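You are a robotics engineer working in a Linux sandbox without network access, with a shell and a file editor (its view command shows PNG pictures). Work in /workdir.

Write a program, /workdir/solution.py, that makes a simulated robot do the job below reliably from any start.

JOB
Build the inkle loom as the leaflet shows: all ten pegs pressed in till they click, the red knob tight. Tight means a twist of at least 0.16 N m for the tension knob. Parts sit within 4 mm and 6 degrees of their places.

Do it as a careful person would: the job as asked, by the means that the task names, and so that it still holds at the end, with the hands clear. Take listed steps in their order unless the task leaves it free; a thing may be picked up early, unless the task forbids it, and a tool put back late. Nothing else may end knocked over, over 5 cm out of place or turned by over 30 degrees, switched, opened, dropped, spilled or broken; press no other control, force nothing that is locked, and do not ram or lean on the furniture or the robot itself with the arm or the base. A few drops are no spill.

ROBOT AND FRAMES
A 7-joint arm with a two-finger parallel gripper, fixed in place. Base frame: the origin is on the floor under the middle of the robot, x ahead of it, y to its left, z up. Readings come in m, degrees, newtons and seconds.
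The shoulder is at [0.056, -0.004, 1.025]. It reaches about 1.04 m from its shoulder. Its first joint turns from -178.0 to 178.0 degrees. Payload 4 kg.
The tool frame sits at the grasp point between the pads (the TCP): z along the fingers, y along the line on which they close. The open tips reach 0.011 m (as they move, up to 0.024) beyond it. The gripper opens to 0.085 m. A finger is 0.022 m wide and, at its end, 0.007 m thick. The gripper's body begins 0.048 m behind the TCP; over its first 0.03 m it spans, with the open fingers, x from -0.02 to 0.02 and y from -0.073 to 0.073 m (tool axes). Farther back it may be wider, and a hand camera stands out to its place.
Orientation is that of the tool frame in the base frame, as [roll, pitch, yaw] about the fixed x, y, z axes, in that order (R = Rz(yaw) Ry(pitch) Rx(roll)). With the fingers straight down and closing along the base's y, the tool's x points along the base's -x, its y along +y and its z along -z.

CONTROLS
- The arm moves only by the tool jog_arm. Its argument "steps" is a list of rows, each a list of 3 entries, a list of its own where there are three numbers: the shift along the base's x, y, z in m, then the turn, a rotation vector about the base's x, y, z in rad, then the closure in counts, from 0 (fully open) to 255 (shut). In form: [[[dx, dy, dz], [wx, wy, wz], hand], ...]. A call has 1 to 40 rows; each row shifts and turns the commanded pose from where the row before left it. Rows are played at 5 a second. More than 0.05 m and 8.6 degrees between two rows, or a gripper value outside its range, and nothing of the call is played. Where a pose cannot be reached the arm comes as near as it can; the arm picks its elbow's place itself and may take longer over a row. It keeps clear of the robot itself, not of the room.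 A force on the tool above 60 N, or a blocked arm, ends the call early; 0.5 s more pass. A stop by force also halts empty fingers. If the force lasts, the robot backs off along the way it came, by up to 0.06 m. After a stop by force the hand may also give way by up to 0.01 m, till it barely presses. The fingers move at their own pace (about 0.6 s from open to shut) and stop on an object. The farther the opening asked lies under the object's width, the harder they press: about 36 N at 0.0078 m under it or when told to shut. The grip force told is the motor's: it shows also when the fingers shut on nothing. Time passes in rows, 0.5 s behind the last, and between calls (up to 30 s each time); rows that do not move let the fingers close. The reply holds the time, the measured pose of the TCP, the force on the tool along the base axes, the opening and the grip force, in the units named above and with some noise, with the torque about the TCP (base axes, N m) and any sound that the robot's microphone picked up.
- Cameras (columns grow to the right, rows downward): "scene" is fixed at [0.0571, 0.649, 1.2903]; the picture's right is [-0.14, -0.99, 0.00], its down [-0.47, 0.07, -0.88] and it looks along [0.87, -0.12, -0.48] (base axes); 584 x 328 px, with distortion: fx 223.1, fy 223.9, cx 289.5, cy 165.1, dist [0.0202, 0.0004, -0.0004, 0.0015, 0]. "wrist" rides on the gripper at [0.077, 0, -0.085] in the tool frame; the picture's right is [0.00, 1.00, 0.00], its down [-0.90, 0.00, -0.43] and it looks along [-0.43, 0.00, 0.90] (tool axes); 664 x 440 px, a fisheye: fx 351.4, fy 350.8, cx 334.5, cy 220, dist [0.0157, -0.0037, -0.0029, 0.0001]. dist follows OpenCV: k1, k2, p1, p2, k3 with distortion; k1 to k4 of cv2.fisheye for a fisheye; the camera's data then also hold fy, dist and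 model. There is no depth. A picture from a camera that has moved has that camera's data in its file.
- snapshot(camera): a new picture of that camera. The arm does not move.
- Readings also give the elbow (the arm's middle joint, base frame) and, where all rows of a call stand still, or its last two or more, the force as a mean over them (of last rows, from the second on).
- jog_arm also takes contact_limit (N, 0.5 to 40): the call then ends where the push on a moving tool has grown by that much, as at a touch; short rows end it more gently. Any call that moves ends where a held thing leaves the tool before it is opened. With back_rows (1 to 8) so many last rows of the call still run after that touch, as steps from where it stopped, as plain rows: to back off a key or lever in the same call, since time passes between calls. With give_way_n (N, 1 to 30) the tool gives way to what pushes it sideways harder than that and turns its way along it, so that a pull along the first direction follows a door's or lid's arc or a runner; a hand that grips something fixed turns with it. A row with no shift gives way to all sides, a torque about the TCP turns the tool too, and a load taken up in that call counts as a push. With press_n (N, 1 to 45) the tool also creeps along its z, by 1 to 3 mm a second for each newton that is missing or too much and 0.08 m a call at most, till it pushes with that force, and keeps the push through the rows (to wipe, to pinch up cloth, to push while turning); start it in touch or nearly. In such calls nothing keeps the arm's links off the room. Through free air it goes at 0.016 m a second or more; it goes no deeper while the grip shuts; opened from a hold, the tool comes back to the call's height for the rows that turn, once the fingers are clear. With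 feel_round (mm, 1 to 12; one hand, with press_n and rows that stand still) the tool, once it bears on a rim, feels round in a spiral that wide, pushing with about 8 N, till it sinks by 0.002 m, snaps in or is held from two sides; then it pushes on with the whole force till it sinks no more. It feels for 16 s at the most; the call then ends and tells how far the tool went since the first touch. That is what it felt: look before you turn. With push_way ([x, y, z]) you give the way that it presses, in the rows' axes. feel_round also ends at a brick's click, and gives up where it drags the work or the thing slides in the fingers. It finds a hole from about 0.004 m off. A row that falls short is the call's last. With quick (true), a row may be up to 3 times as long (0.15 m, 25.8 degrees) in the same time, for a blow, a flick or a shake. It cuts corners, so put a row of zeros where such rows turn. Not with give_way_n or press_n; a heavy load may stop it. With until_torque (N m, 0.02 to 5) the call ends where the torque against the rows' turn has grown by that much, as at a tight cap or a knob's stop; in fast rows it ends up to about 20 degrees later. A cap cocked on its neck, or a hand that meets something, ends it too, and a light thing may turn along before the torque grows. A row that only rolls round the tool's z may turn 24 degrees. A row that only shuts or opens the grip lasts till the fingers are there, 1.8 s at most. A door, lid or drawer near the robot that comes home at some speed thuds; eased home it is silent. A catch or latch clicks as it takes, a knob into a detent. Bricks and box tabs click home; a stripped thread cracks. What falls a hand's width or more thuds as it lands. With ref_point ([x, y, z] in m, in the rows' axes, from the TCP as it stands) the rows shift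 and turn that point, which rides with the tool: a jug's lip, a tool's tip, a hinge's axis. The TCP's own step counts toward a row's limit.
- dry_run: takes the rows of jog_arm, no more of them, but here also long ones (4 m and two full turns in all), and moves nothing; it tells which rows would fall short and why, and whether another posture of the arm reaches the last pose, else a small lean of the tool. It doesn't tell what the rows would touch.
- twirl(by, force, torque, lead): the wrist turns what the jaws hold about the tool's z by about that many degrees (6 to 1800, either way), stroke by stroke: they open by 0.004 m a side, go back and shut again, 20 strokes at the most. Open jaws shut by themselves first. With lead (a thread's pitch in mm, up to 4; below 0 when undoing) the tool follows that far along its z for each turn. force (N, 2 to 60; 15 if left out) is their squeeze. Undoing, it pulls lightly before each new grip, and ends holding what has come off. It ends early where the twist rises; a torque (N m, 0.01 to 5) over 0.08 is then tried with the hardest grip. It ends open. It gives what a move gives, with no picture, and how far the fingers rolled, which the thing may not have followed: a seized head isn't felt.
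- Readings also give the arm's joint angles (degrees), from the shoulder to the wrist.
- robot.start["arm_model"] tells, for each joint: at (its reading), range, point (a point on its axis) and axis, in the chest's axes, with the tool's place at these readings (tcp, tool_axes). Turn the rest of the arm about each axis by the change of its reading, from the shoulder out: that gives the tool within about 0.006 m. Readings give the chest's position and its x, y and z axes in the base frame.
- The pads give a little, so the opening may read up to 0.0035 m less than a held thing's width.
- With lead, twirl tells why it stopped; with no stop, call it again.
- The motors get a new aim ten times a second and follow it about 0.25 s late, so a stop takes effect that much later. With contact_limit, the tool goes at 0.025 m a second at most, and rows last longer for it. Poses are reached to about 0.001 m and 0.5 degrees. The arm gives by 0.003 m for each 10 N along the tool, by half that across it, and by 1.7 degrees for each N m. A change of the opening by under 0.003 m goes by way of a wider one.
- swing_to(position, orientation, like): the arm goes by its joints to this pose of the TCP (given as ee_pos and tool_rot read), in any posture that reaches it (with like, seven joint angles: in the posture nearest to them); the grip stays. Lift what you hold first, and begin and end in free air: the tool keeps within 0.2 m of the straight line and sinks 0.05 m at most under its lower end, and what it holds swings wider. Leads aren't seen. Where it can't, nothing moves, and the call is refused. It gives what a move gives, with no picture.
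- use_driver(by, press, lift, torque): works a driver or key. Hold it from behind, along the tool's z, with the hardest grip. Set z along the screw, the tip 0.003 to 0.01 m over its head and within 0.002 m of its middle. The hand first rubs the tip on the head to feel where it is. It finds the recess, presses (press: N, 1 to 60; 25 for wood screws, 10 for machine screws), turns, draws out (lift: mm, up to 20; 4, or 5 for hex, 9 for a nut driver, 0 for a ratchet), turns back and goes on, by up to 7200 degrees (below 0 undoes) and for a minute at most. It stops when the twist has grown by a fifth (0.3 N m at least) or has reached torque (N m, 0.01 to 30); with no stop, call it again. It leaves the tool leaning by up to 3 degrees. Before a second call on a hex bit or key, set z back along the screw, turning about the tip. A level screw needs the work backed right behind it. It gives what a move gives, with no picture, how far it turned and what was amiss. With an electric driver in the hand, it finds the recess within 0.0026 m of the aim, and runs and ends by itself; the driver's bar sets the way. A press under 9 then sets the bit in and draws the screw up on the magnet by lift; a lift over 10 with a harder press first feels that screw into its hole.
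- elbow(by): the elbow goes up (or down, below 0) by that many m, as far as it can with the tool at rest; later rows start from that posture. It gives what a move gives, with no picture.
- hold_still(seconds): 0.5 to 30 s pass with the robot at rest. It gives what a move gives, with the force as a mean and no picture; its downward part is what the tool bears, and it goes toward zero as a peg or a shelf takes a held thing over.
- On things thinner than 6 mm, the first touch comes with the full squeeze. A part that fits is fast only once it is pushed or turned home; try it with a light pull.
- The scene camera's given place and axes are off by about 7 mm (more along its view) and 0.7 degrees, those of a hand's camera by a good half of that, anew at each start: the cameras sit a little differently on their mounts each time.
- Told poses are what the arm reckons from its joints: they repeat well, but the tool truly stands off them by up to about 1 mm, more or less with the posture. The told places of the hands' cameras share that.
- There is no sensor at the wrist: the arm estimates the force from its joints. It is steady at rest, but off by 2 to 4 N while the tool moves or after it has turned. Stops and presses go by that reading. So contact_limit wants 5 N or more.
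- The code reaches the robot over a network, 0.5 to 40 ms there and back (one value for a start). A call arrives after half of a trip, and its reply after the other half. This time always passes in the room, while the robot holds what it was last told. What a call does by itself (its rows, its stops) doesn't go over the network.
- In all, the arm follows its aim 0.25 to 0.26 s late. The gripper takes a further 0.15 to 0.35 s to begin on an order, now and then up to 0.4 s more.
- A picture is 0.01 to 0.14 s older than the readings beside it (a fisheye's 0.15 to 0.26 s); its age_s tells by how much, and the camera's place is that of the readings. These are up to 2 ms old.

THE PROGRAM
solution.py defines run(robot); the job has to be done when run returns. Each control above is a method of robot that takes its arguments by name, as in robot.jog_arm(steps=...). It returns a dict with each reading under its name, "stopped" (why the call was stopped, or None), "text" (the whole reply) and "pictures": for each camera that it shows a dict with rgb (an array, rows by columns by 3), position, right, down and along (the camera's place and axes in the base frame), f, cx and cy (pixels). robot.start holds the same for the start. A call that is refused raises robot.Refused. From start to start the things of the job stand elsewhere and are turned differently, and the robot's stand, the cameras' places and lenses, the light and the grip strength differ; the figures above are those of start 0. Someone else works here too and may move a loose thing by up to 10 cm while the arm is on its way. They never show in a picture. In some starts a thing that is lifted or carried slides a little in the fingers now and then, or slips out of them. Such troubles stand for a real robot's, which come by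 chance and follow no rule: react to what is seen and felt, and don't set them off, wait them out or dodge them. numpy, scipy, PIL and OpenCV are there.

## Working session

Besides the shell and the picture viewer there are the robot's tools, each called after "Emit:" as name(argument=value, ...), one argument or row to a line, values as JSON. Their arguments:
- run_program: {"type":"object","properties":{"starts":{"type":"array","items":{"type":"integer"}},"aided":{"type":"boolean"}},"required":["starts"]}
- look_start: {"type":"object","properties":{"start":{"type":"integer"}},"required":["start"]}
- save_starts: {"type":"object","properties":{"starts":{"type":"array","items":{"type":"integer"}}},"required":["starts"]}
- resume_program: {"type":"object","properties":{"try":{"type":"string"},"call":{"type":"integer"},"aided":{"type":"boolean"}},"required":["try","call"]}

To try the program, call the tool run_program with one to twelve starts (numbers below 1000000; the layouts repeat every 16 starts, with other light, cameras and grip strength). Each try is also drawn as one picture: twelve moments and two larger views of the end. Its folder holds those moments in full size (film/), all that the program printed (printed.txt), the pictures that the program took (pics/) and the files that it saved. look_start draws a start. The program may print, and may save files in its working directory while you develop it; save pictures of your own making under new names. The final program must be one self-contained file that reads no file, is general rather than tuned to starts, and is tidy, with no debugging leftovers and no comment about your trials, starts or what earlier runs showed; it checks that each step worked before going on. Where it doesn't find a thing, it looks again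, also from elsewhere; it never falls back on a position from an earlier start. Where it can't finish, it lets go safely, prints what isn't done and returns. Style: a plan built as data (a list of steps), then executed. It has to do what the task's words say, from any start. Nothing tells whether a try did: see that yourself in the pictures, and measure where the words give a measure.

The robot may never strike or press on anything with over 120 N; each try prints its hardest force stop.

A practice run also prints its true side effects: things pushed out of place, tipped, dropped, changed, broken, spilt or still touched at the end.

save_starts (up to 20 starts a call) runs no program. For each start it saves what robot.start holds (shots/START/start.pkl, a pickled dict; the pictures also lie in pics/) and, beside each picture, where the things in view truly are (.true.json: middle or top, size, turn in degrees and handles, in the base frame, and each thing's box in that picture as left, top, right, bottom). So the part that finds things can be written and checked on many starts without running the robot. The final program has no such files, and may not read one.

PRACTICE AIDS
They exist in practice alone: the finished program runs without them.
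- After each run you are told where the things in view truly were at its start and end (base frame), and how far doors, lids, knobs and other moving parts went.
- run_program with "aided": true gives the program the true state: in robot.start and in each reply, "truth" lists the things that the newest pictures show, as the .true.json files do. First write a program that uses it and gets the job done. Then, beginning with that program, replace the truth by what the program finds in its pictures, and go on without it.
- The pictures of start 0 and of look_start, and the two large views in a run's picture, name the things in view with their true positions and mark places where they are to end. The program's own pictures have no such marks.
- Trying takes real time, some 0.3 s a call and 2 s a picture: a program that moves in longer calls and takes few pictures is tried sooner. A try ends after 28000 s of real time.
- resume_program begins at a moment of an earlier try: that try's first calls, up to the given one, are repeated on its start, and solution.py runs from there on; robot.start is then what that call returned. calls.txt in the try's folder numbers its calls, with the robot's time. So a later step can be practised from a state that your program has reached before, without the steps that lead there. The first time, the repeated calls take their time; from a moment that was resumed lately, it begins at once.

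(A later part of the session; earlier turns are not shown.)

```bash
cd /workdir; cat src/p5_scout.py src/p6_plan.py
```

```text
# ---------------------------------------------------------------- finding things

BENCH_HEIGHTS = np.arange(0.64, 0.90, 0.03)
REST_HEIGHT = {"tall post": POST_FACE, "medium post": POST_FACE, "short post": POST_FACE,
               "block": 0.011, "washer": 0.001, "knob": 0.008, "peg": 0.007}
PEG_COUNT = sum(len(peg_holes(name)) for name in POST_LENGTH)


def middle_of(name):
    corners = np.concatenate(shape_of(name).boxes)
    return (corners.min(0) + corners.max(0)) / 2


def guesses(kind, T):
    """The poses that a part may have when it looks like T from above."""
    turns = [0 * Z]
    if kind == "knob":
        turns += [np.array([cos(way), sin(way), 0]) * tilt for way in range(0, 360, 45) for tilt in (45, 90)]
    if kind == "peg":
        turns += [Z * 180]
    if kind in POST_LENGTH:
        turns += [Y * 20, Y * -20, Z * 180]
    return [T @ turned(np.eye(4), middle_of(kind), turn) for turn in turns]


def levelled(name, T):
    """The pose laid flat, if it is as flat as the camera can tell."""
    if tilt_of(T) > (2 if name in POST_LENGTH else 5):
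        return T
    return frame(carry(T, middle_of(name)), Z, T[:3, 0]) @ pose(-middle_of(name))


class Scout:
    """Keeps the room up to date with the wrist camera."""

    def __init__(self, pilot):
        self.pilot, self.arm, self.room = pilot, pilot.arm, pilot.room
        self.views, self.surveys = [], 0

    def green_middle(self, picture):
        """The middle of the green that a picture shows on the bench, or None."""
        xs = np.arange(-1.1, 1.1, 0.01)
        ground = np.stack(np.broadcast_arrays(xs[None], xs[:, None], BENCH_HEIGHTS.mean()), -1)
        pixels = picture.project(ground)
        green = greenish(resample(picture.rgb, pixels)) & (resample(picture.free, pixels) > 0.9)
        count, labels, sizes, _ = cv2.connectedComponentsWithStats(green.astype(np.uint8))
        if count < 2 or sizes[1:, 4].max() < 150:
            return None
        return ground[labels == 1 + sizes[1:, 4].argmax()].mean(0)

    def glimpse_base(self):
        """Looks down from high up, wherever green shows and then round the robot, till the base is in view."""
        ahead = self.arm.outward(self.arm.pose[:3, 3]) * 0.65 + Z * BENCH_HEIGHTS.mean()
        picture = self.arm.first_picture
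        for turn in (0, 0, 40, -40, 80, -80, 130, -130):
            at = self.green_middle(picture)
            if at is None or turn:
                at = carry(pose(turn=Z * turn), ahead)
            picture = self.pilot.look(at, 0.47, ahead=15)
            spots = [spot("base", [picture], np.r_[at[:2], z], 0.45, count=1)[0] for z in BENCH_HEIGHTS]
            score, T = max(spots, key=lambda s: s[0])
            found = fit(SHAPES["base"], T, [picture], (0.02, 0.02, 0.03, 0.01, 0.01, 4), (14, 8, 4, 2, 1))
            if score > 0.6 and found.support > 0.5:
                return found.pose
        raise Trouble("the base is nowhere to be seen")

    def find_base(self):
        """Finds the base and, from pictures all round it, how the camera sits."""
        self.room.base = self.glimpse_base()
        self.room.lay_out(self.room.base @ pose((0, -0.05, -BASE_HEIGHT)))
        at = self.room.base[:3, 3]
        pictures = [self.pilot.look(at, *view) for view in (
            (0.34, 0, 0, 0), (0.22, -20, 0, 90), (0.22, 0, 25, 0), (0.22, 20, 0, -90), (0.22, 0, -8, 0))]
        found = fit(SHAPES["base"], self.room.base, pictures, (0.02, 0.02, 0.02, 0.01, 0.01, 3),
                    (20, 14, 8, 4, 2, 1, 1), calibrate=True)
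        if found.support < 0.6:
            self.arm.camera.correction = np.eye(4)
            raise Trouble("the base does not show clearly")
        self.room.base = found.pose
        self.room.lay_out(fit(SHAPES["mat"], found.pose @ pose((0, -0.05, -BASE_HEIGHT)), pictures,
                              (0.02, 0.02, 1e-5, 0.01, 0.01, 2), (14, 8, 4, 2)).pose)

    def check_base(self, picture, *others):
        """Follows the base if it has slid."""
        found = fit(SHAPES["base"], self.room.base, [picture], (0.004, 0.004, 0.001, 0.2, 0.2, 2), (10, 4, 2, 1),
                    self.room.things("base") + list(others))
        if found.support < 0.45:
            raise Trouble("the base is not where it was")
        self.room.base = found.pose

    def recognise(self, kind, pictures, around, span, others, count=1):
        """The poses of up to count parts of a kind that lie round about a point, on the mat or near its level."""
        level, found = self.room.mat[2, 3] + REST_HEIGHT[kind], []
        spots = [s for rise in (0, BASE_HEIGHT)
                 for s in spot(kind, pictures, np.r_[around[:2], level + rise], span, others, count + 1)]
        for score, T in sorted(spots, key=lambda s: -s[0]):
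            centre = carry(T, middle_of(kind))
            if score < 0.35 or len(found) == count:
                break
            if all(norm((carry(F, middle_of(kind)) - centre)[:2]) > 0.014 for F in found):
                best = max((fit(SHAPES[kind], guess, pictures, (0.01, 0.01, 0.01, 8, 8, 6), (12, 6, 3, 1), others,
                                pose(middle_of(kind))) for guess in guesses(kind, T)), key=lambda f: f.support)
                if best.support > 0.55:
                    found.append(levelled(kind, best.pose))
        return found

    def survey(self):
        """Looks over the whole mat, each time from somewhere else, and notes the loose parts."""
        room, sway = self.room, (0, 1, -1, 2, -2)[self.surveys % 5]
        pictures = [self.pilot.look(carry(room.mat, (x + 0.03 * sway, -0.05, 0)), 0.34, 8 * sway)
                    for x in (0.30, 0.10, -0.10, -0.30)]
        room.loose, self.views = {}, []
        for kind in REST_HEIGHT:
            count = (PEG_COUNT if kind == "peg" else 1) - sum(kind_of(name) == kind for name in room.fitted)
            found = self.recognise(kind, pictures, room.mat[:3, 3], 0.58, room.things(), count) if count else []
            room.loose.update({f"peg {i}" if kind == "peg" else kind: T for i, T in enumerate(found)})
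        if not self.surveys:
            room.note_cradles()
        self.surveys += 1

    def locate(self, name):
        """Finds just where a loose part lies, from two sides; looks over the whole mat if it has gone."""
        room = self.room
        for again in range(4):
            if again:
                self.survey()
            if name in room.loose:
                at = carry(room.loose[name], middle_of(name))
                self.views = [self.pilot.look(at, 0.25 if name in POST_LENGTH else 0.21, aside) for aside in (-17, 17)]
                found = self.recognise(kind_of(name), self.views, at, 0.2, room.things(name))
                if found:
                    room.loose[name] = found[0]
                    return
        raise Trouble(f"the {kind_of(name)} is nowhere to be seen")

    def confirm(self, name):
        """Checks from above that a located part is still there, and refines its pose."""
        shape, T, others, picture = shape_of(name), self.room.loose[name], self.room.things(name), self.arm.picture()
        slack, about = (0.002, 0.002, 0.002, 2, 2, 2), pose(middle_of(name))
        T = levelled(name, fit(shape, T, self.views + [picture], slack, (4, 2, 1), others, about).pose)
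        now = fit(shape, T, [picture], (0.001, 0.001, 0.0002, 0.1, 0.1, 1), (4, 2, 1), others, about)
        if now.support < 0.5:
            self.views = []
            raise Trouble(f"the {kind_of(name)} has moved")
        self.room.loose[name] = now.pose

    def check_hold(self, name, hold, picture):
        """Measures how the held part sits between the fingers, and notes that in the hold."""
        pads = hold.tool @ pose(Z * 0.016)
        found = fit(shape_of(name), picture.tool @ inv(hold.tool), [picture], (0.003, 0.0002, 0.002, 0.3, 3, 0.3),
                    (10, 4, 2, 1), about=pads)
        if found.support < 0.45:
            raise Trouble(f"the {kind_of(name)} has shifted in the fingers")
        hold.tool = inv(found.pose) @ picture.tool

    def check_seat(self, name, seat):
        """Checks that a part that has been let go sits where it belongs on the base."""
        picture, room = self.arm.picture(), self.room
        self.check_base(picture, (shape_of(name), room.base @ seat))
        found = fit(shape_of(name), room.base @ seat, [picture], (0.002, 0.002, 0.002, 2, 2, 2), (6, 3, 1), room.things(name))
        off = inv(room.base @ seat) @ found.pose
        if found.support < 0.45 or norm(off[:3, 3]) > 0.003 or norm(turn_between(np.eye(4), off)) > 5:
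            if name not in room.fitted:
                room.loose[name] = found.pose
            raise Trouble(f"the {kind_of(name)} does not sit in its place")
        room.fitted[name] = seat


# ---------------------------------------------------------------- choosing how to carry a part

HOVER = 0.07


@dataclass(eq=False)
class Hold:
    """A way to grip a part: the tool's pose in the part's frame, the width gripped and the opening to come with."""
    tool: np.ndarray
    width: float
    opening: float
    cost: float


@dataclass(eq=False)
class Goal:
    """Where a part is to go, the shift from there to where it comes from, and poses it passes while being worked."""
    pose: np.ndarray
    lead: np.ndarray
    work: list = field(default_factory=list)
    cost: float = 0


def make_hold(point, heading, tilt, floor, width, play, cost):
    """A hold about a point of a level part; the fingers lean by tilt towards the heading and reach down to floor."""
    ahead = np.array([cos(heading), sin(heading), 0])
    z = ahead * sin(tilt) - Z * cos(tilt)
    depth = (-floor - 0.011 * abs(sin(tilt))) / cos(tilt) - fingertip(width)
    return Hold(frame(np.r_[point, 0] + z * depth, z, ahead), width, min(FULLY_OPEN, width + play), cost)


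def holds_of(kind):
    """The holds with which a part can be moved; the cheaper, the surer."""
    if kind == "block":
        return [make_hold((0 if lengthwise else -0.004, 0), 90 * lengthwise + way, tilt, -0.0065,
                          0.066 if lengthwise else 0.034, 0.022, abs(tilt) + 10 * lengthwise + 5 * (tilt < 0))
                for lengthwise in (0, 1) for way in (0, 180) for tilt in (0, 12, -12, 24, -24)]
    if kind == "washer":
        return [make_hold((0, 0), heading, tilt, floor - 0.011 * sin(tilt), 0.028, 0.018, 2 * tilt + cost)
                for heading in range(0, 360, 10) for tilt in (0, 8, 16) for floor, cost in ((-0.003, 0), (0, 60))]
    if kind == "knob":
        return [make_hold((0, 0), heading, tilt, floor, 0.031, 0.020, 2 * abs(tilt) + cost + 50 * (tilt < 0))
                for heading in range(0, 360, 15) for tilt in (0, 10, 20, 35, -35)
                for floor, cost in ((-0.0065, 0), (-0.003, 60))]
    if kind == "peg":
        return [make_hold((0, -0.039), heading, tilt, floor, 0.014, 0.012, extra + cost)
                for heading, tilt, extra in ((270, -15, 0), (270, -7, 20), (270, -25, 30), (270, 15, 200), (90, -15, 200))
                for floor, cost in ((-0.0095, 0), (-0.0055, 60))]
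    length = POST_LENGTH[kind]
    return [make_hold((0, y), heading, tilt, floor, 0.040, 0.020, abs(tilt) / 2 + 300 * abs(y - length / 2) + cost)
            for y in np.linspace(0.025, length - 0.025, 5) for heading in (90, 270)
            for tilt in (0, 15, -15, 30, 45) for floor, cost in ((-0.006, 0), (-0.0025, 20))]


def fitting_holds(kind):
    """The holds with which a part can be put in its place."""
    if kind in POST_LENGTH:
        y = min(POST_LENGTH[kind] - 0.022, 0.11)
        return [make_hold((0, y), 270, tilt, floor, 0.040, 0.020, abs(tilt - 45) + cost)
                for tilt in (45, 37, 52) for floor, cost in ((-0.006, 0), (-0.0025, 20))]
    return [hold for hold in holds_of(kind) if hold.cost < 200 and (kind != "knob" or tilt_of(hold.tool) > 155)]


class Planner:
    def __init__(self, pilot):
        self.pilot, self.arm, self.room, self.kinematics = pilot, pilot.arm, pilot.room, pilot.kinematics

    def fits_in(self, name, T, hold):
        """Whether the hand can come to a hold on a part at T, and leave it."""
        tool = T @ hold.tool
        way = [backed(tool, distance) for distance in (0, 0.015, 0.035, HOVER)]
        return (min(map(self.kinematics.ease, (tool, way[-1], shifted(tool, Z * 0.06)))) > 7
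                and self.room.gap(way, hand_points(hold.opening), name) > 0.0005
                and self.room.gap(way[:1], hand_points(hold.width), name) > 0.0005)

    def load(self, name, tool):
        return carry(inv(tool), shape_of(name).points())

    def work_path(self, goal, tool):
        return through(*(T @ tool for T in [shifted(goal.pose, goal.lead), goal.pose] + goal.work))

    def choose(self, name, T, holds, goals):
        """The best hold and goal for a part at T, with the tool's path from above the part on; or None."""
        holds = [hold for hold in holds if self.fits_in(name, T, hold)]

        def cost(pair):
            hold, goal = pair
            turns = norm(turn_between(self.arm.pose, T @ hold.tool)) + norm(turn_between(T, goal.pose))
            return hold.cost + goal.cost + turns / 15

        tries = dict.fromkeys(holds, 0)
        for hold, goal in sorted(itertools.product(holds, goals), key=cost):
            tools = [place @ hold.tool for place in [shifted(goal.pose, goal.lead)] + goal.work]
            if tries[hold] > 2 or min(map(self.kinematics.ease, tools)) < 7 or not self.fits_in(name, goal.pose, hold):
                continue
            grasp = T @ hold.tool
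            hover, lifted = backed(grasp, HOVER), shifted(grasp, Z * 0.06)
            points = np.vstack([hand_points(hold.width), self.load(name, hold.tool)])
            for route in itertools.islice(self.pilot.routes(lifted, tools[0], points, name), 5):
                path = through(hover, grasp, lifted) + route + self.work_path(goal, hold.tool)
                if self.kinematics.follow(self.kinematics.postures(hover), path).min(0).max() > 6:
                    return hold, goal, path
            tries[hold] += 1
            if sum(tries.values()) > 30:
                break
        return None

    def free_places(self, name, hold):
        """Goals on the mat where a part can be laid down and then be taken with a hold."""
        room, tool, middle = self.room, hold.tool, middle_of(name)
        points = shape_of(name).points() * (1, 1, 0)
        borne = middle + (points - middle) * (0.6 if name in POST_LENGTH else 1.5)

        def cost(T):
            facing = angle_between(T[:3, :3] @ tool[:3, 2], self.arm.outward(T[:3, 3]))
            distance = norm(carry(T, middle) - room.base[:3, 3])
            return max(0, 30 - self.kinematics.ease(T @ tool)) + facing / 3 + 30 * distance

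        def on_mat(T):
            return (np.abs(carry(inv(room.mat) @ T, borne)[:, :2]) < np.array(MAT_SIZE[:2]) / 2).all()

        def free(goal):
            return room.gap([goal.pose], points, name, "mat", "table") > 0.012 and self.fits_in(name, goal.pose, hold)

        goals = []
        for yaw in range(0, 360, 30):
            places = [room.mat @ pose((x, y, REST_HEIGHT[kind_of(name)]), Z * yaw) @ pose(-middle)
                      for x in np.arange(-0.16, 0.4, 0.04) for y in np.arange(-0.13, 0.1, 0.04)]
            ranked = sorted((Goal(T, Z * 0.05, cost=cost(T)) for T in filter(on_mat, places)), key=lambda g: g.cost)
            goals += itertools.islice(filter(free, ranked), 4)
        return goals

    def turning_hold(self, T):
        """The hold on the knob at T that lets the hand turn farthest about the stud, and how far either way."""
        out = T[:3, :3].T @ self.arm.outward(T[:3, 3])
        best = None, 0
        for tilt in (0, 10, 20, 30):
            hold = make_hold((0, 0), np.degrees(np.arctan2(out[1], out[0])), tilt, -0.0065, 0.031, 0.020, 0)
            angles, joints = np.arange(0, 161, 8), self.kinematics.postures(T @ hold.tool)[0]
            good = np.full(len(angles), self.fits_in("knob", T, hold))
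            for way in (1, -1):
                path = [T @ pose(turn=Z * way * angle) @ hold.tool for angle in angles]
                good &= self.kinematics.follow(joints, path)[:, 0] > 10
                good &= [self.kinematics.ease(P) > 10 and self.room.gap([P], WRIST_POINTS) > 0.01 for P in path]
            sweep = angles[np.logical_and.accumulate(good)].max(initial=0)
            best = max(best, (hold, sweep), key=lambda pair: pair[1])
        if best[1] < 16:
            raise Trouble("the hand has no room to turn the knob")
        return best
```

```bash
cd /workdir; cat src/p7_job.py
```

```text
# ---------------------------------------------------------------- the work

SEATS = {"block": pose((*STUD[:2], 0.011)), "washer": pose((*STUD[:2], 0.023)), "knob": pose((*STUD[:2], 0.032)),
         **{name: pose((x, MORTISE_Y, -MORTISE_DEPTH), X * 90) for name, x in MORTISE_X.items()}}
THREAD_PITCH = 0.00125
SEATING_TURN = 2270


class Builder:
    def __init__(self, robot):
        self.arm, self.room = Arm(robot), Room()
        self.pilot = Pilot(self.arm, self.room)
        self.scout, self.planner = Scout(self.pilot), Planner(self.pilot)
        self.held = self.hold = None
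        self.wound = 0

    def pick(self, name, hold, path):
        arm, room = self.arm, self.room
        arm.opening = hold.opening
        self.pilot.travel(backed(room.loose[name] @ hold.tool, HOVER), path)
        self.scout.confirm(name)
        grasp = room.loose[name] @ hold.tool
        arm.go(backed(grasp, 0.022))
        arm.feel(grasp)
        short = carry(inv(grasp), arm.pose[:3, 3])
        if norm(short) < 0.003:
            arm.grip(0)
        if abs(arm.width - hold.width) > 0.003:
            self.release(hold)
            self.scout.views = []
            raise Trouble(f"the fingers did not get round the {kind_of(name)}")
        del room.loose[name]
        self.held, self.hold = name, replace(hold, tool=hold.tool @ pose(short * (1, 0, 1)))
        arm.go(shifted(grasp, Z * 0.06))

    def release(self, hold):
        """Opens the fingers and draws them away."""
        self.arm.grip(hold.opening)
        self.held = None
        self.arm.go(backed(self.arm.aim, HOVER))

    def bring(self, goal):
        """Carries the held part to where it comes to a goal from."""
        tool = self.hold.tool
        self.pilot.travel(shifted(goal.pose, goal.lead) @ tool, self.planner.work_path(goal, tool),
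                          self.planner.load(self.held, tool))

    def lay_down(self, goal):
        name = self.held
        self.bring(goal)
        self.scout.check_hold(name, self.hold, self.arm.picture())
        tool = goal.pose @ self.hold.tool
        self.arm.go(shifted(tool, Z * 0.012))
        self.arm.feel(tool)
        self.room.loose[name] = self.arm.pose @ inv(self.hold.tool)
        self.release(self.hold)

    def drag(self, name):
        """Hooks the shut fingers behind a part that lies too far off, and pulls it nearer."""
        arm, T = self.arm, self.room.loose[name]
        points, hand = carry(T, shape_of(name).points()), hand_points(0)
        nearest = points[norm(points - arm.kinematics.shoulder, axis=-1).argmin()]
        out = arm.outward(nearest)
        end = points[np.abs((points - nearest) @ np.cross(Z, out)) < 0.04]
        behind = end[(end @ out).argmax()]
        tip = np.r_[(behind + out * 0.015)[:2], self.room.mat[2, 3] + 0.003]
        for tilt in (20, 30, 40, 50, 58):
            hook = backed(frame(tip + Z * 0.011 * sin(tilt), out * sin(tilt) - Z * cos(tilt), out), fingertip(0))
            path = through(shifted(hook, Z * 0.06), hook, shifted(hook, -out * 0.12), shifted(hook, Z * 0.06 - out * 0.11))
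            if min(map(arm.kinematics.ease, path)) > 8 and self.room.gap(path, hand, name) > 0.001:
                arm.opening = 0
                self.pilot.travel(shifted(hook, Z * 0.06), path)
                arm.feel(hook)
                arm.feel(shifted(arm.pose, Z * 0.001 - out * 0.12), 15)
                arm.go(shifted(arm.pose, Z * 0.06 + out * 0.01))
                return
        raise Trouble(f"the {kind_of(name)} lies where it cannot be taken")

    def fetch(self, name, goals):
        """Takes a part so that it suits one of the goals; lays it down afresh or pulls it nearer first if need be."""
        kind, planner = kind_of(name), self.planner
        holds, fitting = holds_of(kind), fitting_holds(kind)
        for _ in range(6):
            self.scout.locate(name)
            T = self.room.loose[name]
            choice = (kind == "peg" or tilt_of(T) < 12) and planner.choose(name, T, fitting, goals)
            if choice:
                self.pick(name, choice[0], choice[2])
                return choice[1]
            choice = (planner.choose(name, T, holds, planner.free_places(name, fitting[0]))
                      or planner.choose(name, T, holds, planner.free_places(name, min(holds, key=lambda h: h.cost))))
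            if choice:
                self.pick(name, choice[0], choice[2])
                self.lay_down(choice[1])
            else:
                self.drag(name)
        raise Trouble(f"the {kind} cannot be taken the right way round")

    def lower(self, goal, entry):
        """Lines the held part up by sight and lowers it on to a goal; for the last entry metres it is guided."""
        arm, room = self.arm, self.room
        seat = inv(room.base) @ goal.pose
        for _ in range(3):
            self.bring(replace(goal, pose=room.base @ seat))
            picture = arm.picture()
            self.scout.check_hold(self.held, self.hold, picture)
            self.scout.check_base(picture, (shape_of(self.held), arm.pose @ inv(self.hold.tool)))
            tool = room.base @ seat @ self.hold.tool
            arm.go(shifted(tool, Z * (entry + 0.006)))
            arm.feel(shifted(tool, Z * -0.002))
            if arm.pose[2, 3] > tool[2, 3] + 0.0025:
                arm.play(still=5, press_n=12, feel_round=3, push_way=[0, 0, -1])
            if arm.pose[2, 3] < tool[2, 3] + 0.0025:
                return
            arm.go(shifted(tool, goal.lead))
        raise Trouble(f"the {self.held} will not go down into its place")

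    # ---- the steps of the plan

    def find_kit(self):
        self.scout.find_base()
        self.scout.survey()

    def set_block(self):
        self.lower(self.fetch("block", [Goal(self.room.base @ SEATS["block"], Z * 0.050)]), STUD[2])
        self.release(self.hold)
        self.scout.check_seat("block", SEATS["block"])

    def set_washer(self):
        """The fingertips meet the block before the washer does; it slides the last bit down the stud by itself."""
        above = shifted(self.room.base @ SEATS["washer"], Z * 0.009)
        goal = self.fetch("washer", [Goal(above @ pose(turn=Z * spin), Z * 0.020) for spin in range(0, 360, 30)])
        tips = carry(self.hold.tool, hand_points(self.hold.width))[:, 2].min()
        drop = 0.010 + tips
        self.lower(Goal(shifted(goal.pose, Z * -drop), goal.lead), drop + 0.001)
        self.release(self.hold)
        self.scout.check_seat("washer", SEATS["washer"])

    def set_post(self, name):
        self.lower(self.fetch(name, [Goal(self.room.base @ SEATS[name], Z * 0.045)]), MORTISE_DEPTH)
        self.release(self.hold)
        self.scout.check_seat(name, SEATS[name])

    def start_knob(self):
        """Sets the knob on the stud and gives it a quarter turn, so that the thread takes."""
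        self.wound = 0
        starts = [self.room.base @ self.knob_seat() @ pose(turn=Z * spin) for spin in range(0, 360, 30)]
        self.lower(self.fetch("knob", [Goal(T, Z * 0.020, [T @ pose(turn=Z * -88)]) for T in starts]), 0)
        self.wind(88)
        self.arm.grip(self.hold.opening)
        self.wind(-44)
        self.release(self.hold)
        self.scout.check_seat("knob", self.knob_seat())

    def knob_seat(self):
        """Where the knob is on the base, to judge by how far it has been wound on."""
        return shifted(SEATS["knob"], Z * THREAD_PITCH * max(0, SEATING_TURN - self.wound) / 360)

    def wind(self, angle):
        """Turns the hand clockwise about the stud, down its thread if it grips; tells whether nothing stopped it."""
        arm, stud = self.arm, carry(self.room.base, STUD)
        gripping, quick, start = arm.opening == 0, abs(angle) > 60, arm.aim
        lead = THREAD_PITCH / 360 * (gripping and self.wound < SEATING_TURN)
        path = [shifted(turned(start, stud, Z * -a), Z * -a * lead)
                for a in np.linspace(0, angle, int(abs(angle) / (16.1 if quick else 8.1)) + 2)[1:]]
        free = arm.play(path, quick=quick, **({"until_torque": 0.45} if gripping else {}))
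        if gripping:
            self.wound += (20 - turn_between(start, arm.pose)[2]) % 360 - 20
        return free

    def tighten_knob(self):
        """Winds the knob down in long strokes, then in short ones till these meet a twist well over the one asked.

        Such a twist stops the stroke, or shows in the torque as the fingers open, or turns the base a little.
        """
        arm, room, firm = self.arm, self.room, []
        hold, sweep = self.planner.turning_hold(room.base @ self.knob_seat())
        arm.opening = hold.opening
        grasp = room.base @ self.knob_seat() @ hold.tool
        self.pilot.travel(backed(grasp, HOVER), between(backed(grasp, HOVER), grasp))
        self.scout.check_seat("knob", self.knob_seat())
        grasp = room.base @ self.knob_seat() @ hold.tool
        arm.go(backed(grasp, 0.022))
        arm.feel(grasp)
        while self.wound < SEATING_TURN + 70 or sum(firm[-3:]) < 2:
            if self.wound > SEATING_TURN + 720:
                self.release(hold)
                raise Trouble("the knob does not come tight")
            half = np.clip((SEATING_TURN - 110 - self.wound) / 2, 16, sweep)
            self.wind(turn_between(room.base @ hold.tool, arm.aim)[2] - half)
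            before = room.base
            self.scout.check_base(arm.picture())
            if firm:
                firm[-1] |= turn_between(before, room.base)[2] < -2
            arm.go(room.base @ self.knob_seat() @ pose(turn=Z * half) @ hold.tool)
            arm.grip(0)
            if abs(arm.width - hold.width) > 0.003:
                self.release(hold)
                raise Trouble("the fingers did not get round the knob")
            stopped = not self.wind(2 * half)
            twist = arm.torque[2]
            arm.grip(hold.opening)
            firm.append(stopped or abs(twist - arm.torque[2]) > 0.25)
            print("stroke", round(half), round(self.wound), stopped, round(twist, 2), round(arm.torque[2], 2))
        self.release(hold)
        self.scout.check_seat("knob", SEATS["knob"])

    def press_peg(self, post, number):
        arm, room = self.arm, self.room
        hole = pose((0, peg_holes(post)[number - 1], POST_FACE), X * -90)
        place = room.base @ room.fitted[post] @ hole
        goals = [Goal(T, T[:3, 1] * -0.045 + Z * 0.07, [T @ pose(turn=Y * twist) for twist in (14, -14)], abs(roll))
                 for roll in (0, 10, -10, 20, -20) for T in [place @ pose(turn=Y * roll)]]
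        pegs = [name for name in room.loose if kind_of(name) == "peg"] or ["peg 0"]
        goal = self.fetch(min(pegs, key=lambda name: norm(room.loose.get(name, place)[:3, 3] - arm.pose[:3, 3])), goals)
        seat = inv(room.base @ room.fitted[post]) @ goal.pose
        for _ in range(4):
            self.bring(replace(goal, pose=room.base @ room.fitted[post] @ seat))
            if self.twist_in(self.aim_peg(post, seat), hole[1, 3]):
                self.release(self.hold)
                room.fitted[f"peg {number} of the {post}"] = room.fitted[post] @ hole
                return
        raise Trouble("the peg will not click in")

    def aim_peg(self, post, seat):
        """Looks at the post from above and from straight before the hole; gives the peg's pose once it is home."""
        arm, room = self.arm, self.room
        pictures = [arm.picture()]
        self.scout.check_hold(self.held, self.hold, pictures[0])
        self.scout.check_base(pictures[0])
        T = room.base @ SEATS[post]
        for near in (False, True):
            if near:
                arm.go(T @ seat @ pose(Y * -0.030) @ self.hold.tool)
                pictures.append(arm.picture())
            peg = shape_of("peg"), arm.pose @ inv(self.hold.tool)
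            found = fit(SHAPES[post], T, pictures, (0.001, 0.0005, 0.001, 2, 1, 2), (8, 4, 2, 1), room.things(post) + [peg])
            if found.support < 0.45:
                raise Trouble(f"the {post} does not stand as it did")
            T = found.pose
        room.fitted[post] = inv(room.base) @ T
        return T @ seat

    def twist_in(self, home, height):
        """Works the peg in with a twist to and fro, which takes too little force to tip the base, till it clicks."""
        arm, tool = self.arm, self.hold.tool
        depth, last = -TENON - 0.002, 0.004 + 0.05 * height
        arm.go(home @ pose(Y * depth) @ tool)
        arm.heard = ""
        while depth < last and "snap" not in arm.heard:
            path = [home @ pose(Y * (depth + 0.00025 * i), Y * twist) @ tool
                    for i, twist in enumerate((7, 14, 7, 0, -7, -14, -7, 0), 1)]
            arm.play(path)
            depth += 0.002
            print("twist", round(depth * 1000, 1), (arm.force @ home[:3, :3]).round(1), arm.heard)
        if "snap" not in arm.heard:
            arm.go(home @ pose(Y * -0.030) @ tool)
        return "snap" in arm.heard

    def let_go(self):
        """Lays down whatever the hand holds."""
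        arm = self.arm
        if self.held and abs(arm.width - self.hold.width) < 0.006:
            arm.go(shifted(arm.pose, Z * 0.04))
            for goal in self.planner.free_places(self.held, self.hold):
                return self.lay_down(goal)
        if self.held:
            self.room.loose[self.held] = arm.pose @ inv(self.hold.tool)
            self.release(self.hold)


@dataclass
class Step:
    words: str
    action: object
    arguments: tuple = ()


PLAN = [
    Step("find the base and the parts", Builder.find_kit),
    Step("set the tension block over the stud", Builder.set_block),
    Step("put the washer on the stud", Builder.set_washer),
    Step("start the knob on the stud", Builder.start_knob),
    Step("turn the knob tight", Builder.tighten_knob),
    *(Step(f"stand the {post} in its mortise", Builder.set_post, (post,))
      for post in ("short post", "medium post", "tall post")),
    *(Step(f"press peg {number} into the {post}", Builder.press_peg, (post, number))
      for post in ("short post", "tall post", "medium post") for number in range(1, len(peg_holes(post)) + 1)),
]
TRIES = 4


def attempt(builder, step, refusal):
    """Does a step, trying again after trouble; tells whether it is done."""
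    for _ in range(TRIES):
        try:
            builder.let_go()
            step.action(builder, *step.arguments)
            return True
        except (Trouble, refusal) as trouble:
            print(f"{step.words}: {trouble}")
    return False


def run(robot):
    builder = Builder(robot)
    left = list(itertools.dropwhile(lambda step: attempt(builder, step, robot.Refused), PLAN))
    print("Not done: " + "; ".join(step.words for step in left) if left else "The loom is built.")
```

```bash
cd /workdir; cat dev/build.py dev/replay.py dev/ed.py tmp/a.py; ls dev tmp; ls
```

```text
"""build.py final | build.py dev [resume=state.pkl] [steps='lambda P,i: P[i:]'] [extra=file]"""
import sys,glob
src=''.join(open(f).read() for f in sorted(glob.glob('/workdir/src/p*.py')))
o=dict(a.split('=',1) for a in sys.argv[2:])
if sys.argv[1]=='dev':
    src+=open('/workdir/dev/harness.py').read()
    src+='RESUME = %r\nSTEPS = lambda P, i: %s\n'%(o.get('resume') and '/workdir/runs/'+o['resume'],o.get('steps','P[i:]'))
    if 'extra' in o: src+=open(o['extra']).read()
compile(src,'solution.py','exec'); open('/workdir/solution.py','w').write(src); print(len(src.split('\n')),'lines')
"""exec me: replays fits of a dev run. R=Run('017_start13'); R.pic(id); R.refit(index); R.show(index)"""
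import sys,glob,json,pickle,os
sys.path.insert(0,'/workdir/dev'); import geo
for f in sorted(glob.glob('/workdir/src/p*.py')): exec(compile(open(f).read(),f,'exec'))
np.set_printoptions(precision=2,suppress=True,linewidth=200)
U=np.array([1,-1,0])/2**.5; V=np.array([1,1,0])/2**.5
uvz=lambda x: np.array([x@U,x@V,x[2]])
def overlay(p,items,k=2,crop=None,reach=1,others=()):
    im=cv2.resize(p.rgb.clip(0,255).astype(np.uint8),None,fx=k,fy=k,interpolation=cv2.INTER_CUBIC)
    e=cv2.resize(p.free,None,fx=k,fy=k,interpolation=cv2.INTER_NEAREST); im[cv2.Canny((e*255).astype(np.uint8),50,100)>0]=(0,120,255)
    allp=[np.zeros((0,2))]
    for shape,T in items:
        pts,n,px,w=p.match(shape,T,reach,others); pr=p.project(carry(T,pts)); allp.append(pr)
        for a,b,ww in zip(pr,px,w):
            ok=np.linalg.norm(a-b)<1.2 and ww>0.1
            cv2.circle(im,tuple(np.round(((a+0.5)*k-0.5)*8).astype(int)),8,(0,255,255) if ok else (255,0,255),-1,cv2.LINE_AA,3)
    if crop:
        P=np.vstack(allp); c=(P.min(0)+P.max(0))/2*k if len(P) else np.array([332,220])*k
        im=cv2.getRectSubPix(im,crop,tuple(map(float,c)))
    return im
class Run:
    def __init__(s,name):
        s.dir=sorted(glob.glob('/workdir/runs/'+name+'*'))[-1]; s.trace=pickle.load(open(s.dir+'/trace.pkl','rb')); s.cam=Camera(); s.cache={}
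        s.meta={e[1]:e for e in s.trace if e[0]=='pic'}
        s.files=sorted(glob.glob(s.dir+'/pics/*_wrist.png')); s.files=s.files[len(s.files)-len(s.meta):]
    def pic(s,i):
        if i not in s.cache:
            e=s.meta[i]; s.cache[i]=Picture(geo.load_pic(s.files[i-1]),e[2],e[3],s.cam); s.cache[i].truth=e[4]
        return s.cache[i]
    def args(s,i):
        _,who,kind,start,ids,slack,reaches,others,about,cal,corr,res,sup=s.trace[i]; s.cam.correction=corr.copy()
        return dict(shape=SHAPES[kind],start=start,pictures=[s.pic(j) for j in ids],slack=slack,reaches=reaches,others=[(SHAPES[k],T) for k,T in others],about=about,calibrate=cal)
    def refit(s,i,**kw): return fit(**{**s.args(i),**kw})
    def show(s,i,k=2,crop=(660,500),again=False,**kw):
        T=s.refit(i,**kw).pose if again else s.trace[i][-2]; a=s.args(i)
        return [overlay(p,[(a['shape'],T)],k,crop,1,a['others']) for p in a['pictures']]
def sub(f,a,b,n=1):
    f='/workdir/'+f; s=open(f).read(); assert s.count(a)>=1,(f,a); open(f,'w').write(s.replace(a,b) if n==0 else s.replace(a,b,n))
def cut(f,a,b,new):
    f='/workdir/'+f; s=open(f).read(); i=s.index(a); j=s.index(b,i) if b else len(s); open(f,'w').write(s[:i]+new+s[j:])
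exec(open('/workdir/dev/replay.py').read())
def spin(p,T):
    angles=np.arange(0,360,2.5)
    ring=np.array([np.c_[arc(0,0,r,pieces=len(angles)),np.full(len(angles),0.008)] for r in np.arange(0.013,0.018,0.0004)])
    rgb=resample(p.rgb,p.project(carry(T,ring)))
    red=np.log((rgb[...,0]+4)/(rgb[...,1]+4))
    h=(red.sum(0)*np.exp(12j*np.radians(angles))).mean()
    return np.degrees(np.angle(h))/12,abs(h)
for s in (13,16,26):
    R=Run('022_start%d'%s); out=[]
    for i,e in enumerate(R.trace):
        if e[0]=='fit' and e[1]=='check_base':
            a=R.args(i); p=a['pictures'][0]; k=[t for t in p.truth if t['name']=='tension knob']
            if not k or k[0]['centre'][2]<0.81 or k[0]['centre'][2]>0.83 or norm(p.tool[:3,3]-k[0]['centre'])>0.03: continue
            T=e[-2]@pose((0.046,0.020,k[0]['centre'][2]-0.785))
            byaw=np.degrees(np.arctan2(T[1,0],T[0,0]))
            ph,m=spin(p,T)
            f=fit(SHAPES['knob'],T,[p],(0.002,0.002,0.0005,0.1,0.1,0.1),(6,3,1))
            ph2,m2=spin(p,f.pose)
            w=lambda x:(x+15)%30-15
            out.append('%.0f/%.0f(%.2f,%.2f)'%(w(ph+byaw-k[0]['yaw']),w(ph2+byaw-k[0]['yaw']),m2,f.support))
    print(s,*out)
R=Run('022_start13')
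geo.save(geo.grid(R.show(283,2,(640,480))+R.show(285,2,(640,480))+R.show(286,1,(640,480))+R.show(289,2,(640,480))[1:],2),'tmp/a.png') if False else None
from PIL import Image
ims=R.show(283,2,(640,480))+R.show(285,2,(640,480))+R.show(286,1,(640,480))+R.show(289,3,(640,480))[1:]
Image.fromarray(np.vstack([np.hstack(ims[:2]),np.hstack(ims[2:])])).save('tmp/a.png')
dev:
build.py
data.py
ed.py
explore_head.py
fake.py
geo.py
harness.py
kin_test.py
mech_head.py
mech_post.py
mont.py
pinv_test.py
replay.py
survey.py
vis.py

tmp:
a.png
a.py
b.png
f1.txt
f2.txt
m.png
m2.png
m_scene0.png
m_scene1.png
m_scene2.png
m_scene3.png
m_wrist0.png
m_wrist1.png
m_wrist2.png
m_wrist3.png
x_knob.py
x_knob2.py
x_servo.py
dev
pics
runs
shots
solution.py
src
start0
tmp
```

```bash
cd /workdir; cat dev/harness.py 2>/dev/null; cat dev/fake.py
```

```text
# ======================= development harness (not part of the final program)
import sys, pickle, time, traceback, inspect
sys.stdout = open('log.txt', 'w', buffering=1)
np.set_printoptions(precision=1, suppress=True, linewidth=220)
_U = np.array([1, -1, 0]) / 2 ** .5; _V = np.array([1, 1, 0]) / 2 ** .5
uvz = lambda x: np.array([x @ _U, x @ _V, x[2]])
D = dict(calls=0, pics=0, truth=[], trace=[], t=0, seen={})
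_TN = {'block': 'tension block', 'washer': 'brass washer', 'knob': 'tension knob', 'peg': 'warp peg', 'base': 'loom base'}
_MID = {'block': (0, -0.030, 0), 'peg': (0, -0.0295, 0), 'base': (0, 0, 0), 'mat': (0, 0, 0)}
class Logged:
    def __init__(s, robot): s.r = robot; s.start = robot.start; s.Refused = robot.Refused
    def __getattr__(s, name):
        def call(**kw):
            t0 = D['t']
            try: r = getattr(s.r, name)(**kw)
            except s.Refused as e:
                D['calls'] += 1; print('    REFUSED', name, e); raise
            D['calls'] += 1; D['t'] = r.get('time', t0)
            if name == 'snapshot':
                D['pics'] += 1; D['truth'] = r.get('truth', [])
            else:
                opts = {k: v for k, v in kw.items() if k not in ('steps', 'position', 'orientation')}
                who = [f.function for f in inspect.stack(0)[1:7] if f.function not in ('play', 'run', 'go', 'call', '<lambda>')][:2]
                if who[0] != 'picture' or r['stopped']:
                    print('    c%d t%.1f %s %s n%d' % (D['calls'], D['t'], name if name != 'jog_arm' else '', '<'.join(who), len(kw.get('steps', []))), opts or '', uvz(np.array(r['ee_pos'])) * 1000, 'F', uvz(np.array(r.get('mean force', r['force']))), 'w%.1f' % (r['grip_width'] * 1000), 'q', np.round(r['joint angles']).astype(int), r.get('heard', ''), (r['stopped'] or '')[:90], 'SHORT ' + r['text'].split('out of reach')[1][:200] if 'out of reach' in r['text'] else '')
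            return r
        return call
_picture = Arm.picture
def picture(self):
    before = self.aim; p = _picture(self); print('    pic', D['pics'], 'off', uvz(self.pose[:3, 3] - before[:3, 3]) * 1000, '%.2f' % norm(turn_between(before, self.pose))); p.id = D['pics']; p.truth = D['truth']
    D['trace'].append(('pic', p.id, p.tool, p.width, p.truth)); return p
Arm.picture = picture
def _err(kind, T, truth):
    c = carry(T, _MID.get(kind, middle_of(kind) if kind != 'mat' else 0))
    ts = [t for t in truth if t['name'] == _TN.get(kind, kind)]
    if not ts: return ''
    t = min(ts, key=lambda t: norm(c - t['centre']))
    return 'err %s yaw %.1f/%.0f tilt %.1f/%.0f' % (uvz(c - t['centre']) * 1000, np.degrees(np.arctan2(T[1, 0], T[0, 0])), t['yaw'], tilt_of(T), t['tilt'])
_KIND = {id(v): k for k, v in SHAPES.items()}
_fit = fit
def fit(shape, start, pictures, slack, reaches=(8, 4, 2, 1), others=(), about=np.eye(4), calibrate=False):
    before = pictures[0].camera.correction.copy()
    f = _fit(shape, start, pictures, slack, reaches, others, about, calibrate)
    who = sys._getframe(1).f_code.co_name; kind = _KIND[id(shape)]
    D['trace'].append(('fit', who, kind, start, [p.id for p in pictures], slack, reaches, [(_KIND[id(s)], T) for s, T in others], about, calibrate, before, f.pose, f.support))
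    if who != '<genexpr>':
        m = inv(start) @ f.pose
        print('  fit#%d' % (len(D['trace']) - 1), who, kind, [p.id for p in pictures], 'sup %.2f n%d' % (f.support, f.count), 'moved', uvz(carry(f.pose, about[:3, 3]) - carry(start, about[:3, 3])) * 1000, turn_between(np.eye(4), m), _err(kind, f.pose, pictures[-1].truth) if kind != 'base' else 'at %s yaw %.2f' % (uvz(f.pose[:3, 3]) * 1000, np.degrees(np.arctan2(f.pose[1, 0], f.pose[0, 0]))))
    if calibrate: print('  correction', pictures[0].camera.correction[:3, 3] * 1000, turn_between(np.eye(4), pictures[0].camera.correction) * 10)
    return f
_recognise = Scout.recognise
def recognise(self, kind, pictures, around, span, others, count=1):
    t0 = time.process_time(); found = _recognise(self, kind, pictures, around, span, others, count)
    D['trace'].append(('recognise', kind, [p.id for p in pictures], around, span, [(_KIND[id(s)], T) for s, T in others], count, self.room.mat, pictures[0].camera.correction, found))
    print('  recognise#%d' % (len(D['trace']) - 1), kind, [p.id for p in pictures], len(found), 'of', count, 'cpu %.1f' % (time.process_time() - t0))
    for T in found:
        sup = [e[-1] for e in D['trace'] if e[0] == 'fit' and e[-2] is T]
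        print('      ', carry(inv(self.room.base) @ T, middle_of(kind)) * 1000, 'sup %.2f' % sup[0] if sup else '', _err(kind, T, [t for p in pictures for t in p.truth]))
    return found
Scout.recognise = recognise
_pick = Builder.pick
def pick(self, name, hold, path):
    print('  pick', name, 'tilt', round(180 - tilt_of(hold.tool)), 'w', hold.width, 'cost', round(hold.cost)); _pick(self, name, hold, path)
Builder.pick = pick
def _save(b):
    for k, (s, T) in b.room.fixtures.items(): pass
    return dict(base=b.room.base, mat=b.room.mat, loose=dict(b.room.loose), fitted=dict(b.room.fitted), fixtures={k: (s.boxes, T) for k, (s, T) in b.room.fixtures.items()}, correction=b.arm.camera.correction, green=b.arm.camera.green, surveys=b.scout.surveys, opening=b.arm.opening, held=b.held, aim=b.arm.aim, wound=b.wound, hold=b.hold and vars(b.hold))
def _load(b, s):
    b.room.base, b.room.mat, b.room.loose, b.room.fitted = s['base'], s['mat'], s['loose'], s['fitted']
    for k, (boxes, T) in s['fixtures'].items():
        sh = Shape(1); sh.boxes = boxes; b.room.fixtures[k] = sh, T
    b.arm.camera.correction, b.arm.camera.green, b.scout.surveys, b.arm.opening, b.held = s['correction'], s['green'], s['surveys'], s['opening'], s['held']
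    b.wound = s.get('wound', 0)
    b.hold = s['hold'] and Hold(**s['hold'])
_attempt = attempt
def attempt(builder, step, refusal):
    D['builder'] = builder; D['step'] = FULL_PLAN.index(step) if step in FULL_PLAN else -1
    pickle.dump(dict(_save(builder), step=FULL_PLAN.index(step) if step in FULL_PLAN else -1, start=D['start']), open('state_%d.pkl' % D['calls'], 'wb'))
    print('STEP', FULL_PLAN.index(step) if step in FULL_PLAN else -1, step.words, 'call', D['calls'], 't', D['t'], 'cpu %.0f' % time.process_time())
    return _attempt(builder, step, refusal)
_tinit = Trouble.__init__
def _trouble(self, *a):
    _tinit(self, *a); print('TROUBLE', 'c%d' % D['calls'], 'p%d' % D['pics'], *a)
Trouble.__init__ = _trouble
FULL_PLAN = list(PLAN)
def mark(b, step=-1):
    pickle.dump(dict(_save(b), step=step, start=D['start']), open('state_%d.pkl' % D['calls'], 'wb')); print('MARK call', D['calls'])
_run = run
def run(robot):
    global PLAN
    r = Logged(robot); D['start'] = robot.start
    if RESUME:
        st = pickle.load(open(RESUME, 'rb')); D['start'] = st['start']; D['calls'] = int(RESUME.split('_')[-1][:-4])
        r.start = st['start']; _init = Builder.__init__
        def init(self, rb):
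            _init(self, rb); _load(self, st); self.arm.aim = st.get('aim', self.arm.aim); self.arm.play(still=1); self.arm.aim = st.get('aim', self.arm.pose)
        Builder.__init__ = init
    PLAN = STEPS(FULL_PLAN, st['step'] if RESUME else 0)
    try: _run(r)
    except Exception: traceback.print_exc(file=sys.stdout)
    finally:
        print('END t', D['t'], 'calls', D['calls'], 'pics', D['pics'], 'cpu %.0f' % time.process_time())
        pickle.dump(D['trace'], open('trace.pkl', 'wb'))
        if 'builder' in D: mark(D['builder'], D['step'] + 1)
        L = open('log.txt').read().split('\n')
        sys.stdout = sys.__stdout__
        print('\n'.join(l[:170] for l in L if l.startswith(('TROUBLE', 'END', 'Not done', 'The loom', 'Traceback')) or 'Error' in l or 'REFUSED' in l))
"""Kinematic stand-in for the robot with perfect sight: tests the planner on all layouts."""
import sys,glob,json,pickle,time
sys.path.insert(0,'/workdir/dev')
for f in sorted(glob.glob('/workdir/src/p*.py')): exec(compile(open(f).read(),f,'exec'))
np.set_printoptions(precision=3,suppress=True,linewidth=200)
U=np.array([1,-1,0])/2**.5; V=np.array([1,1,0])/2**.5
uvz=lambda x: np.array([x@U,x@V,x[2]])
NAMES={'tension block':'block','brass washer':'washer','tension knob':'knob'}
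def layout(s,rng=None):
    d=json.load(open('/workdir/shots/%d/pics/000_scene.true.json'%s))['things']
    b=np.array([t for t in d if t['name']=='brass washer'][0]['centre'])-0.01*U+0.15*V; b[2]=0.785
    base=pose(b,Z*-45); W={}
    for t in d:
        n=NAMES.get(t['name'],t['name'])
        if n not in REST_HEIGHT: continue
        T=pose(t['centre'],Z*t['yaw'])
        if t['tilt']>2:
            c=carry(inv(base),T[:3,3]); ax=U if c[1]<-0.2 else V
            if n=='tall post': ax=T[:3,0]*np.sign(T[:3,0]@V)
            T=turned(T,T[:3,3],ax*t['tilt'])
        off={'block':(0,-0.030,0)}.get(n,middle_of(n))
        W[n]=T@pose(-np.array(off))
    for i in range(10): W['peg %d'%i]=base@pose((-0.222-0.042*(i%5),-0.140+0.13*(i//5)+0.0295,-0.022))
    if rng is not None:
        room=Room(); room.base=base; room.lay_out(base@pose((0,-0.05,-0.034))); room.loose=W; room.note_cradles()
        n=rng.choice(['block','knob','short post','medium post','tall post'])
        for k in range(200):
            c=carry(W[n],middle_of(n))+np.r_[rng.uniform(-0.07,0.07,2),0]; c[2]=0.751+REST_HEIGHT[n]
            T=pose(c,Z*(np.degrees(np.arctan2(W[n][1,0],W[n][0,0]))+rng.uniform(-40,40)))@pose(-middle_of(n))
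            if room.gap([T],shape_of(n).points(),n,'mat','table')>0.015 and carry(inv(base),c)[1]>-0.21: W[n]=T; break
    return base,W
class Fake:
    class Refused(Exception): pass
    def __init__(s,start,rng=None):
        s.start=pickle.load(open('/workdir/shots/%d/start.pkl'%start,'rb')); s.k=Kinematics(s.start)
        s.q=np.array([s.start['joint angles']],float); s.T=s.k.forward(s.q)[0][0]; s.t=0; s.w=0.085; s.base,s.W=layout(start,rng); s.held=None; s.pics=0; s.swings=0; s.worst=99; s.b=None; s.drags=0;s.lays=0
    def reply(s,**k):
        return dict(ee_pos=s.T[:3,3].copy(),tool_rot=Rotation.from_matrix(s.T[:3,:3]).as_euler('xyz',degrees=True),grip_width=s.w,force=[0,0,0],ft_torque=[0,0,0],stopped=None,**{'joint angles':s.q[0]},**k)
    def jog_arm(s,steps,**kw):
        assert 1<=len(steps)<=40
        for d,w,h in steps:
            assert norm(d)<=0.05 and np.degrees(norm(w))<=(25.8 if kw.get('quick') else 8.6),(d,w)
            s.T=turned(shifted(s.T,d),s.T[:3,3]+d,np.degrees(w))
            for share in (0.34,0.5,1,1):
                tools,J=s.k.forward(s.q); turn=np.cross(tools[:,:3,:3],s.T[:3,:3],axis=-2).sum(-1)/2
                e=np.c_[s.T[:3,3]-tools[:,:3,3],turn][...,None]*share; Jt=J.transpose(0,2,1)
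                s.q+=np.degrees(Jt@np.linalg.solve(J@Jt+1e-6*np.eye(6),e))[...,0]
            m=s.k.margin(s.q[0]); s.worst=min(s.worst,m)
            if m<-3: print('   LIMIT',s.q[0].round())
            s.t+=0.2; o=0.0853*(1-h/255)
            if h==255 and s.held is None:
                for n,T in s.W.items():
                    if norm(carry(T,shape_of(n).points())-carry(s.T,Z*0.018),axis=-1).min()<0.012 and s.w>0.02 and len(steps)==1:
                        P=carry(inv(s.T)@T,box_points(*shape_of(n).boxes[0],0.004)); s.held=n,inv(s.T)@T; s.w=np.ptp(P[:,1]) if n not in('knob','washer') else {'knob':0.031,'washer':0.028}[n]; break
            if h<255 and s.held: s.held=None
            if s.held: s.W[s.held[0]]=s.T@s.held[1]
            else: s.w=o
        s.t+=0.5+(1.1 if len(steps)==1 and abs(o-getattr(s,'o',0))>0.003 else 0); s.o=o
        if 'until_torque' in kw and s.b.wound>2270: return dict(s.reply(),stopped='torque')
        return s.reply(**({'heard':'snap'} if s.held and s.b.held and 'peg' in s.held[0] and any(n in POST_LENGTH and abs(carry(inv(T),s.W[s.held[0]][:3,3])[2]-0.0075)<0.0015 for n,T in s.W.items()) else {}))
    def swing_to(s,position,orientation,like):
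        s.T=pose(position); s.T[:3,:3]=Rotation.from_euler('xyz',orientation,degrees=True).as_matrix()
        q=np.array([like]); path=s.k.forward(np.linspace(s.q[0],q[0],20))[0]
        P=path[:,:3,3]; d=unit(P[-1]-P[0]); dev=norm((P-P[0])-np.outer(((P-P[0])@d).clip(0,norm(P[-1]-P[0])),d),axis=-1).max()
        if V_: print('   swing',s.q[0].round(),q[0].round(),'dev %.2f sink %.2f'%(dev,min(P[0,2],P[-1,2])-P[:,2].min()))
        s.t+=np.abs(q-s.q).max()/20+1; s.q=q; s.swings+=1; return s.reply()
def picture(self):
    r=self.robot; r.t+=0.7; r.pics+=1; return type('P',(),dict(tool=self.pose))
Arm.picture=picture
def glimpse(self):
    r=self.arm.robot; self.pilot.look(r.base[:3,3]-0.08*V,0.47,ahead=15); return r.base
Scout.glimpse_base=glimpse
def fit(shape,start,*a,**k): return Fit(start,1,100)
def recognise(self,kind,pictures,around,span,others,count=1):
    W=self.arm.robot.W
    c=[T for n,T in W.items() if kind_of(n)==kind and T[2,3]<0.78]
    return sorted(c,key=lambda T:norm(carry(T,middle_of(kind))-around))[:count]
Scout.recognise=recognise
_drag=Builder.drag
def drag(self,name):
    _drag(self,name); r=self.arm.robot; r.drags+=1; T=r.W[name]; L=POST_LENGTH.get(name,0)
    ends=carry(T,[(0,0,0),(0,L,0)]); i=norm(ends-r.k.shoulder,axis=-1).argmin(); a=ends[i]-0.10*self.arm.outward(ends[i]); d=unit((ends[1-i]-a)*(1,1,0)) if L else Y
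    a[2]=0.751+REST_HEIGHT[kind_of(name)]
    r.W[name]=frame(a+d*L*i,Z,np.cross(d*(1-2*i),Z))
Builder.drag=drag
_pick=Builder.pick
def pick(self,name,hold,path):
    if V_: print('   pick',name,'tilt',round(180-tilt_of(hold.tool)),'w',hold.width,'cost',round(hold.cost),'len',len(path),'t',round(self.arm.robot.t))
    _pick(self,name,hold,path)
Builder.pick=pick
_fp=Planner.free_places
def fp(self,name,holds):
    t=time.process_time(); g=_fp(self,name,holds)
    if V_: print('   free',name,len(g),'cpu %.1f'%(time.process_time()-t))
    return g
Planner.free_places=fp
_ch=Planner.choose
def ch(self,name,T,holds,goals):
    t=time.process_time(); g=_ch(self,name,T,holds,goals)
    if V_ and (g is None or time.process_time()-t>1): print('   choose',name,g is not None,'usable',sum(self.fits_in(name,T,h) for h in holds),'cpu %.1f'%(time.process_time()-t))
    return g
Planner.choose=ch
_lay=Builder.lay_down
def lay(self,goal):
    self.arm.robot.lays+=1
    if V_: print('   lay',carry(inv(self.room.base)@goal.pose,middle_of(self.held)),round(np.degrees(np.arctan2(goal.pose[1,0],goal.pose[0,0]))+45))
    _lay(self,goal)
Builder.lay_down=lay
_print=print
def print(*a,**k):
    if a and isinstance(a[0],str) and a[0] in('twist',) + (() if V_ else ('stroke',)): return
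    _print(*a,**k)
if __name__=='__main__':
    V_='-v' in sys.argv; R='-r' in sys.argv
    for s in [int(a) for a in sys.argv[1:] if a[0]!='-']:
        r=Fake(s%16,np.random.default_rng(s) if s>=16 else None); b=r.b=Builder(r); t0=time.process_time(); ts=[]
        for st in PLAN:
            t1=r.t
            if not attempt(b,st,r.Refused): print('FAILED',s,st.words); break
            ts.append(round(r.t-t1))
        print(s,'sim',round(r.t),ts,'pics',r.pics,'swings',r.swings,'lays',r.lays,'drags',r.drags,'margin',round(r.worst),'cpu',round(time.process_time()-t0),flush=True)
```

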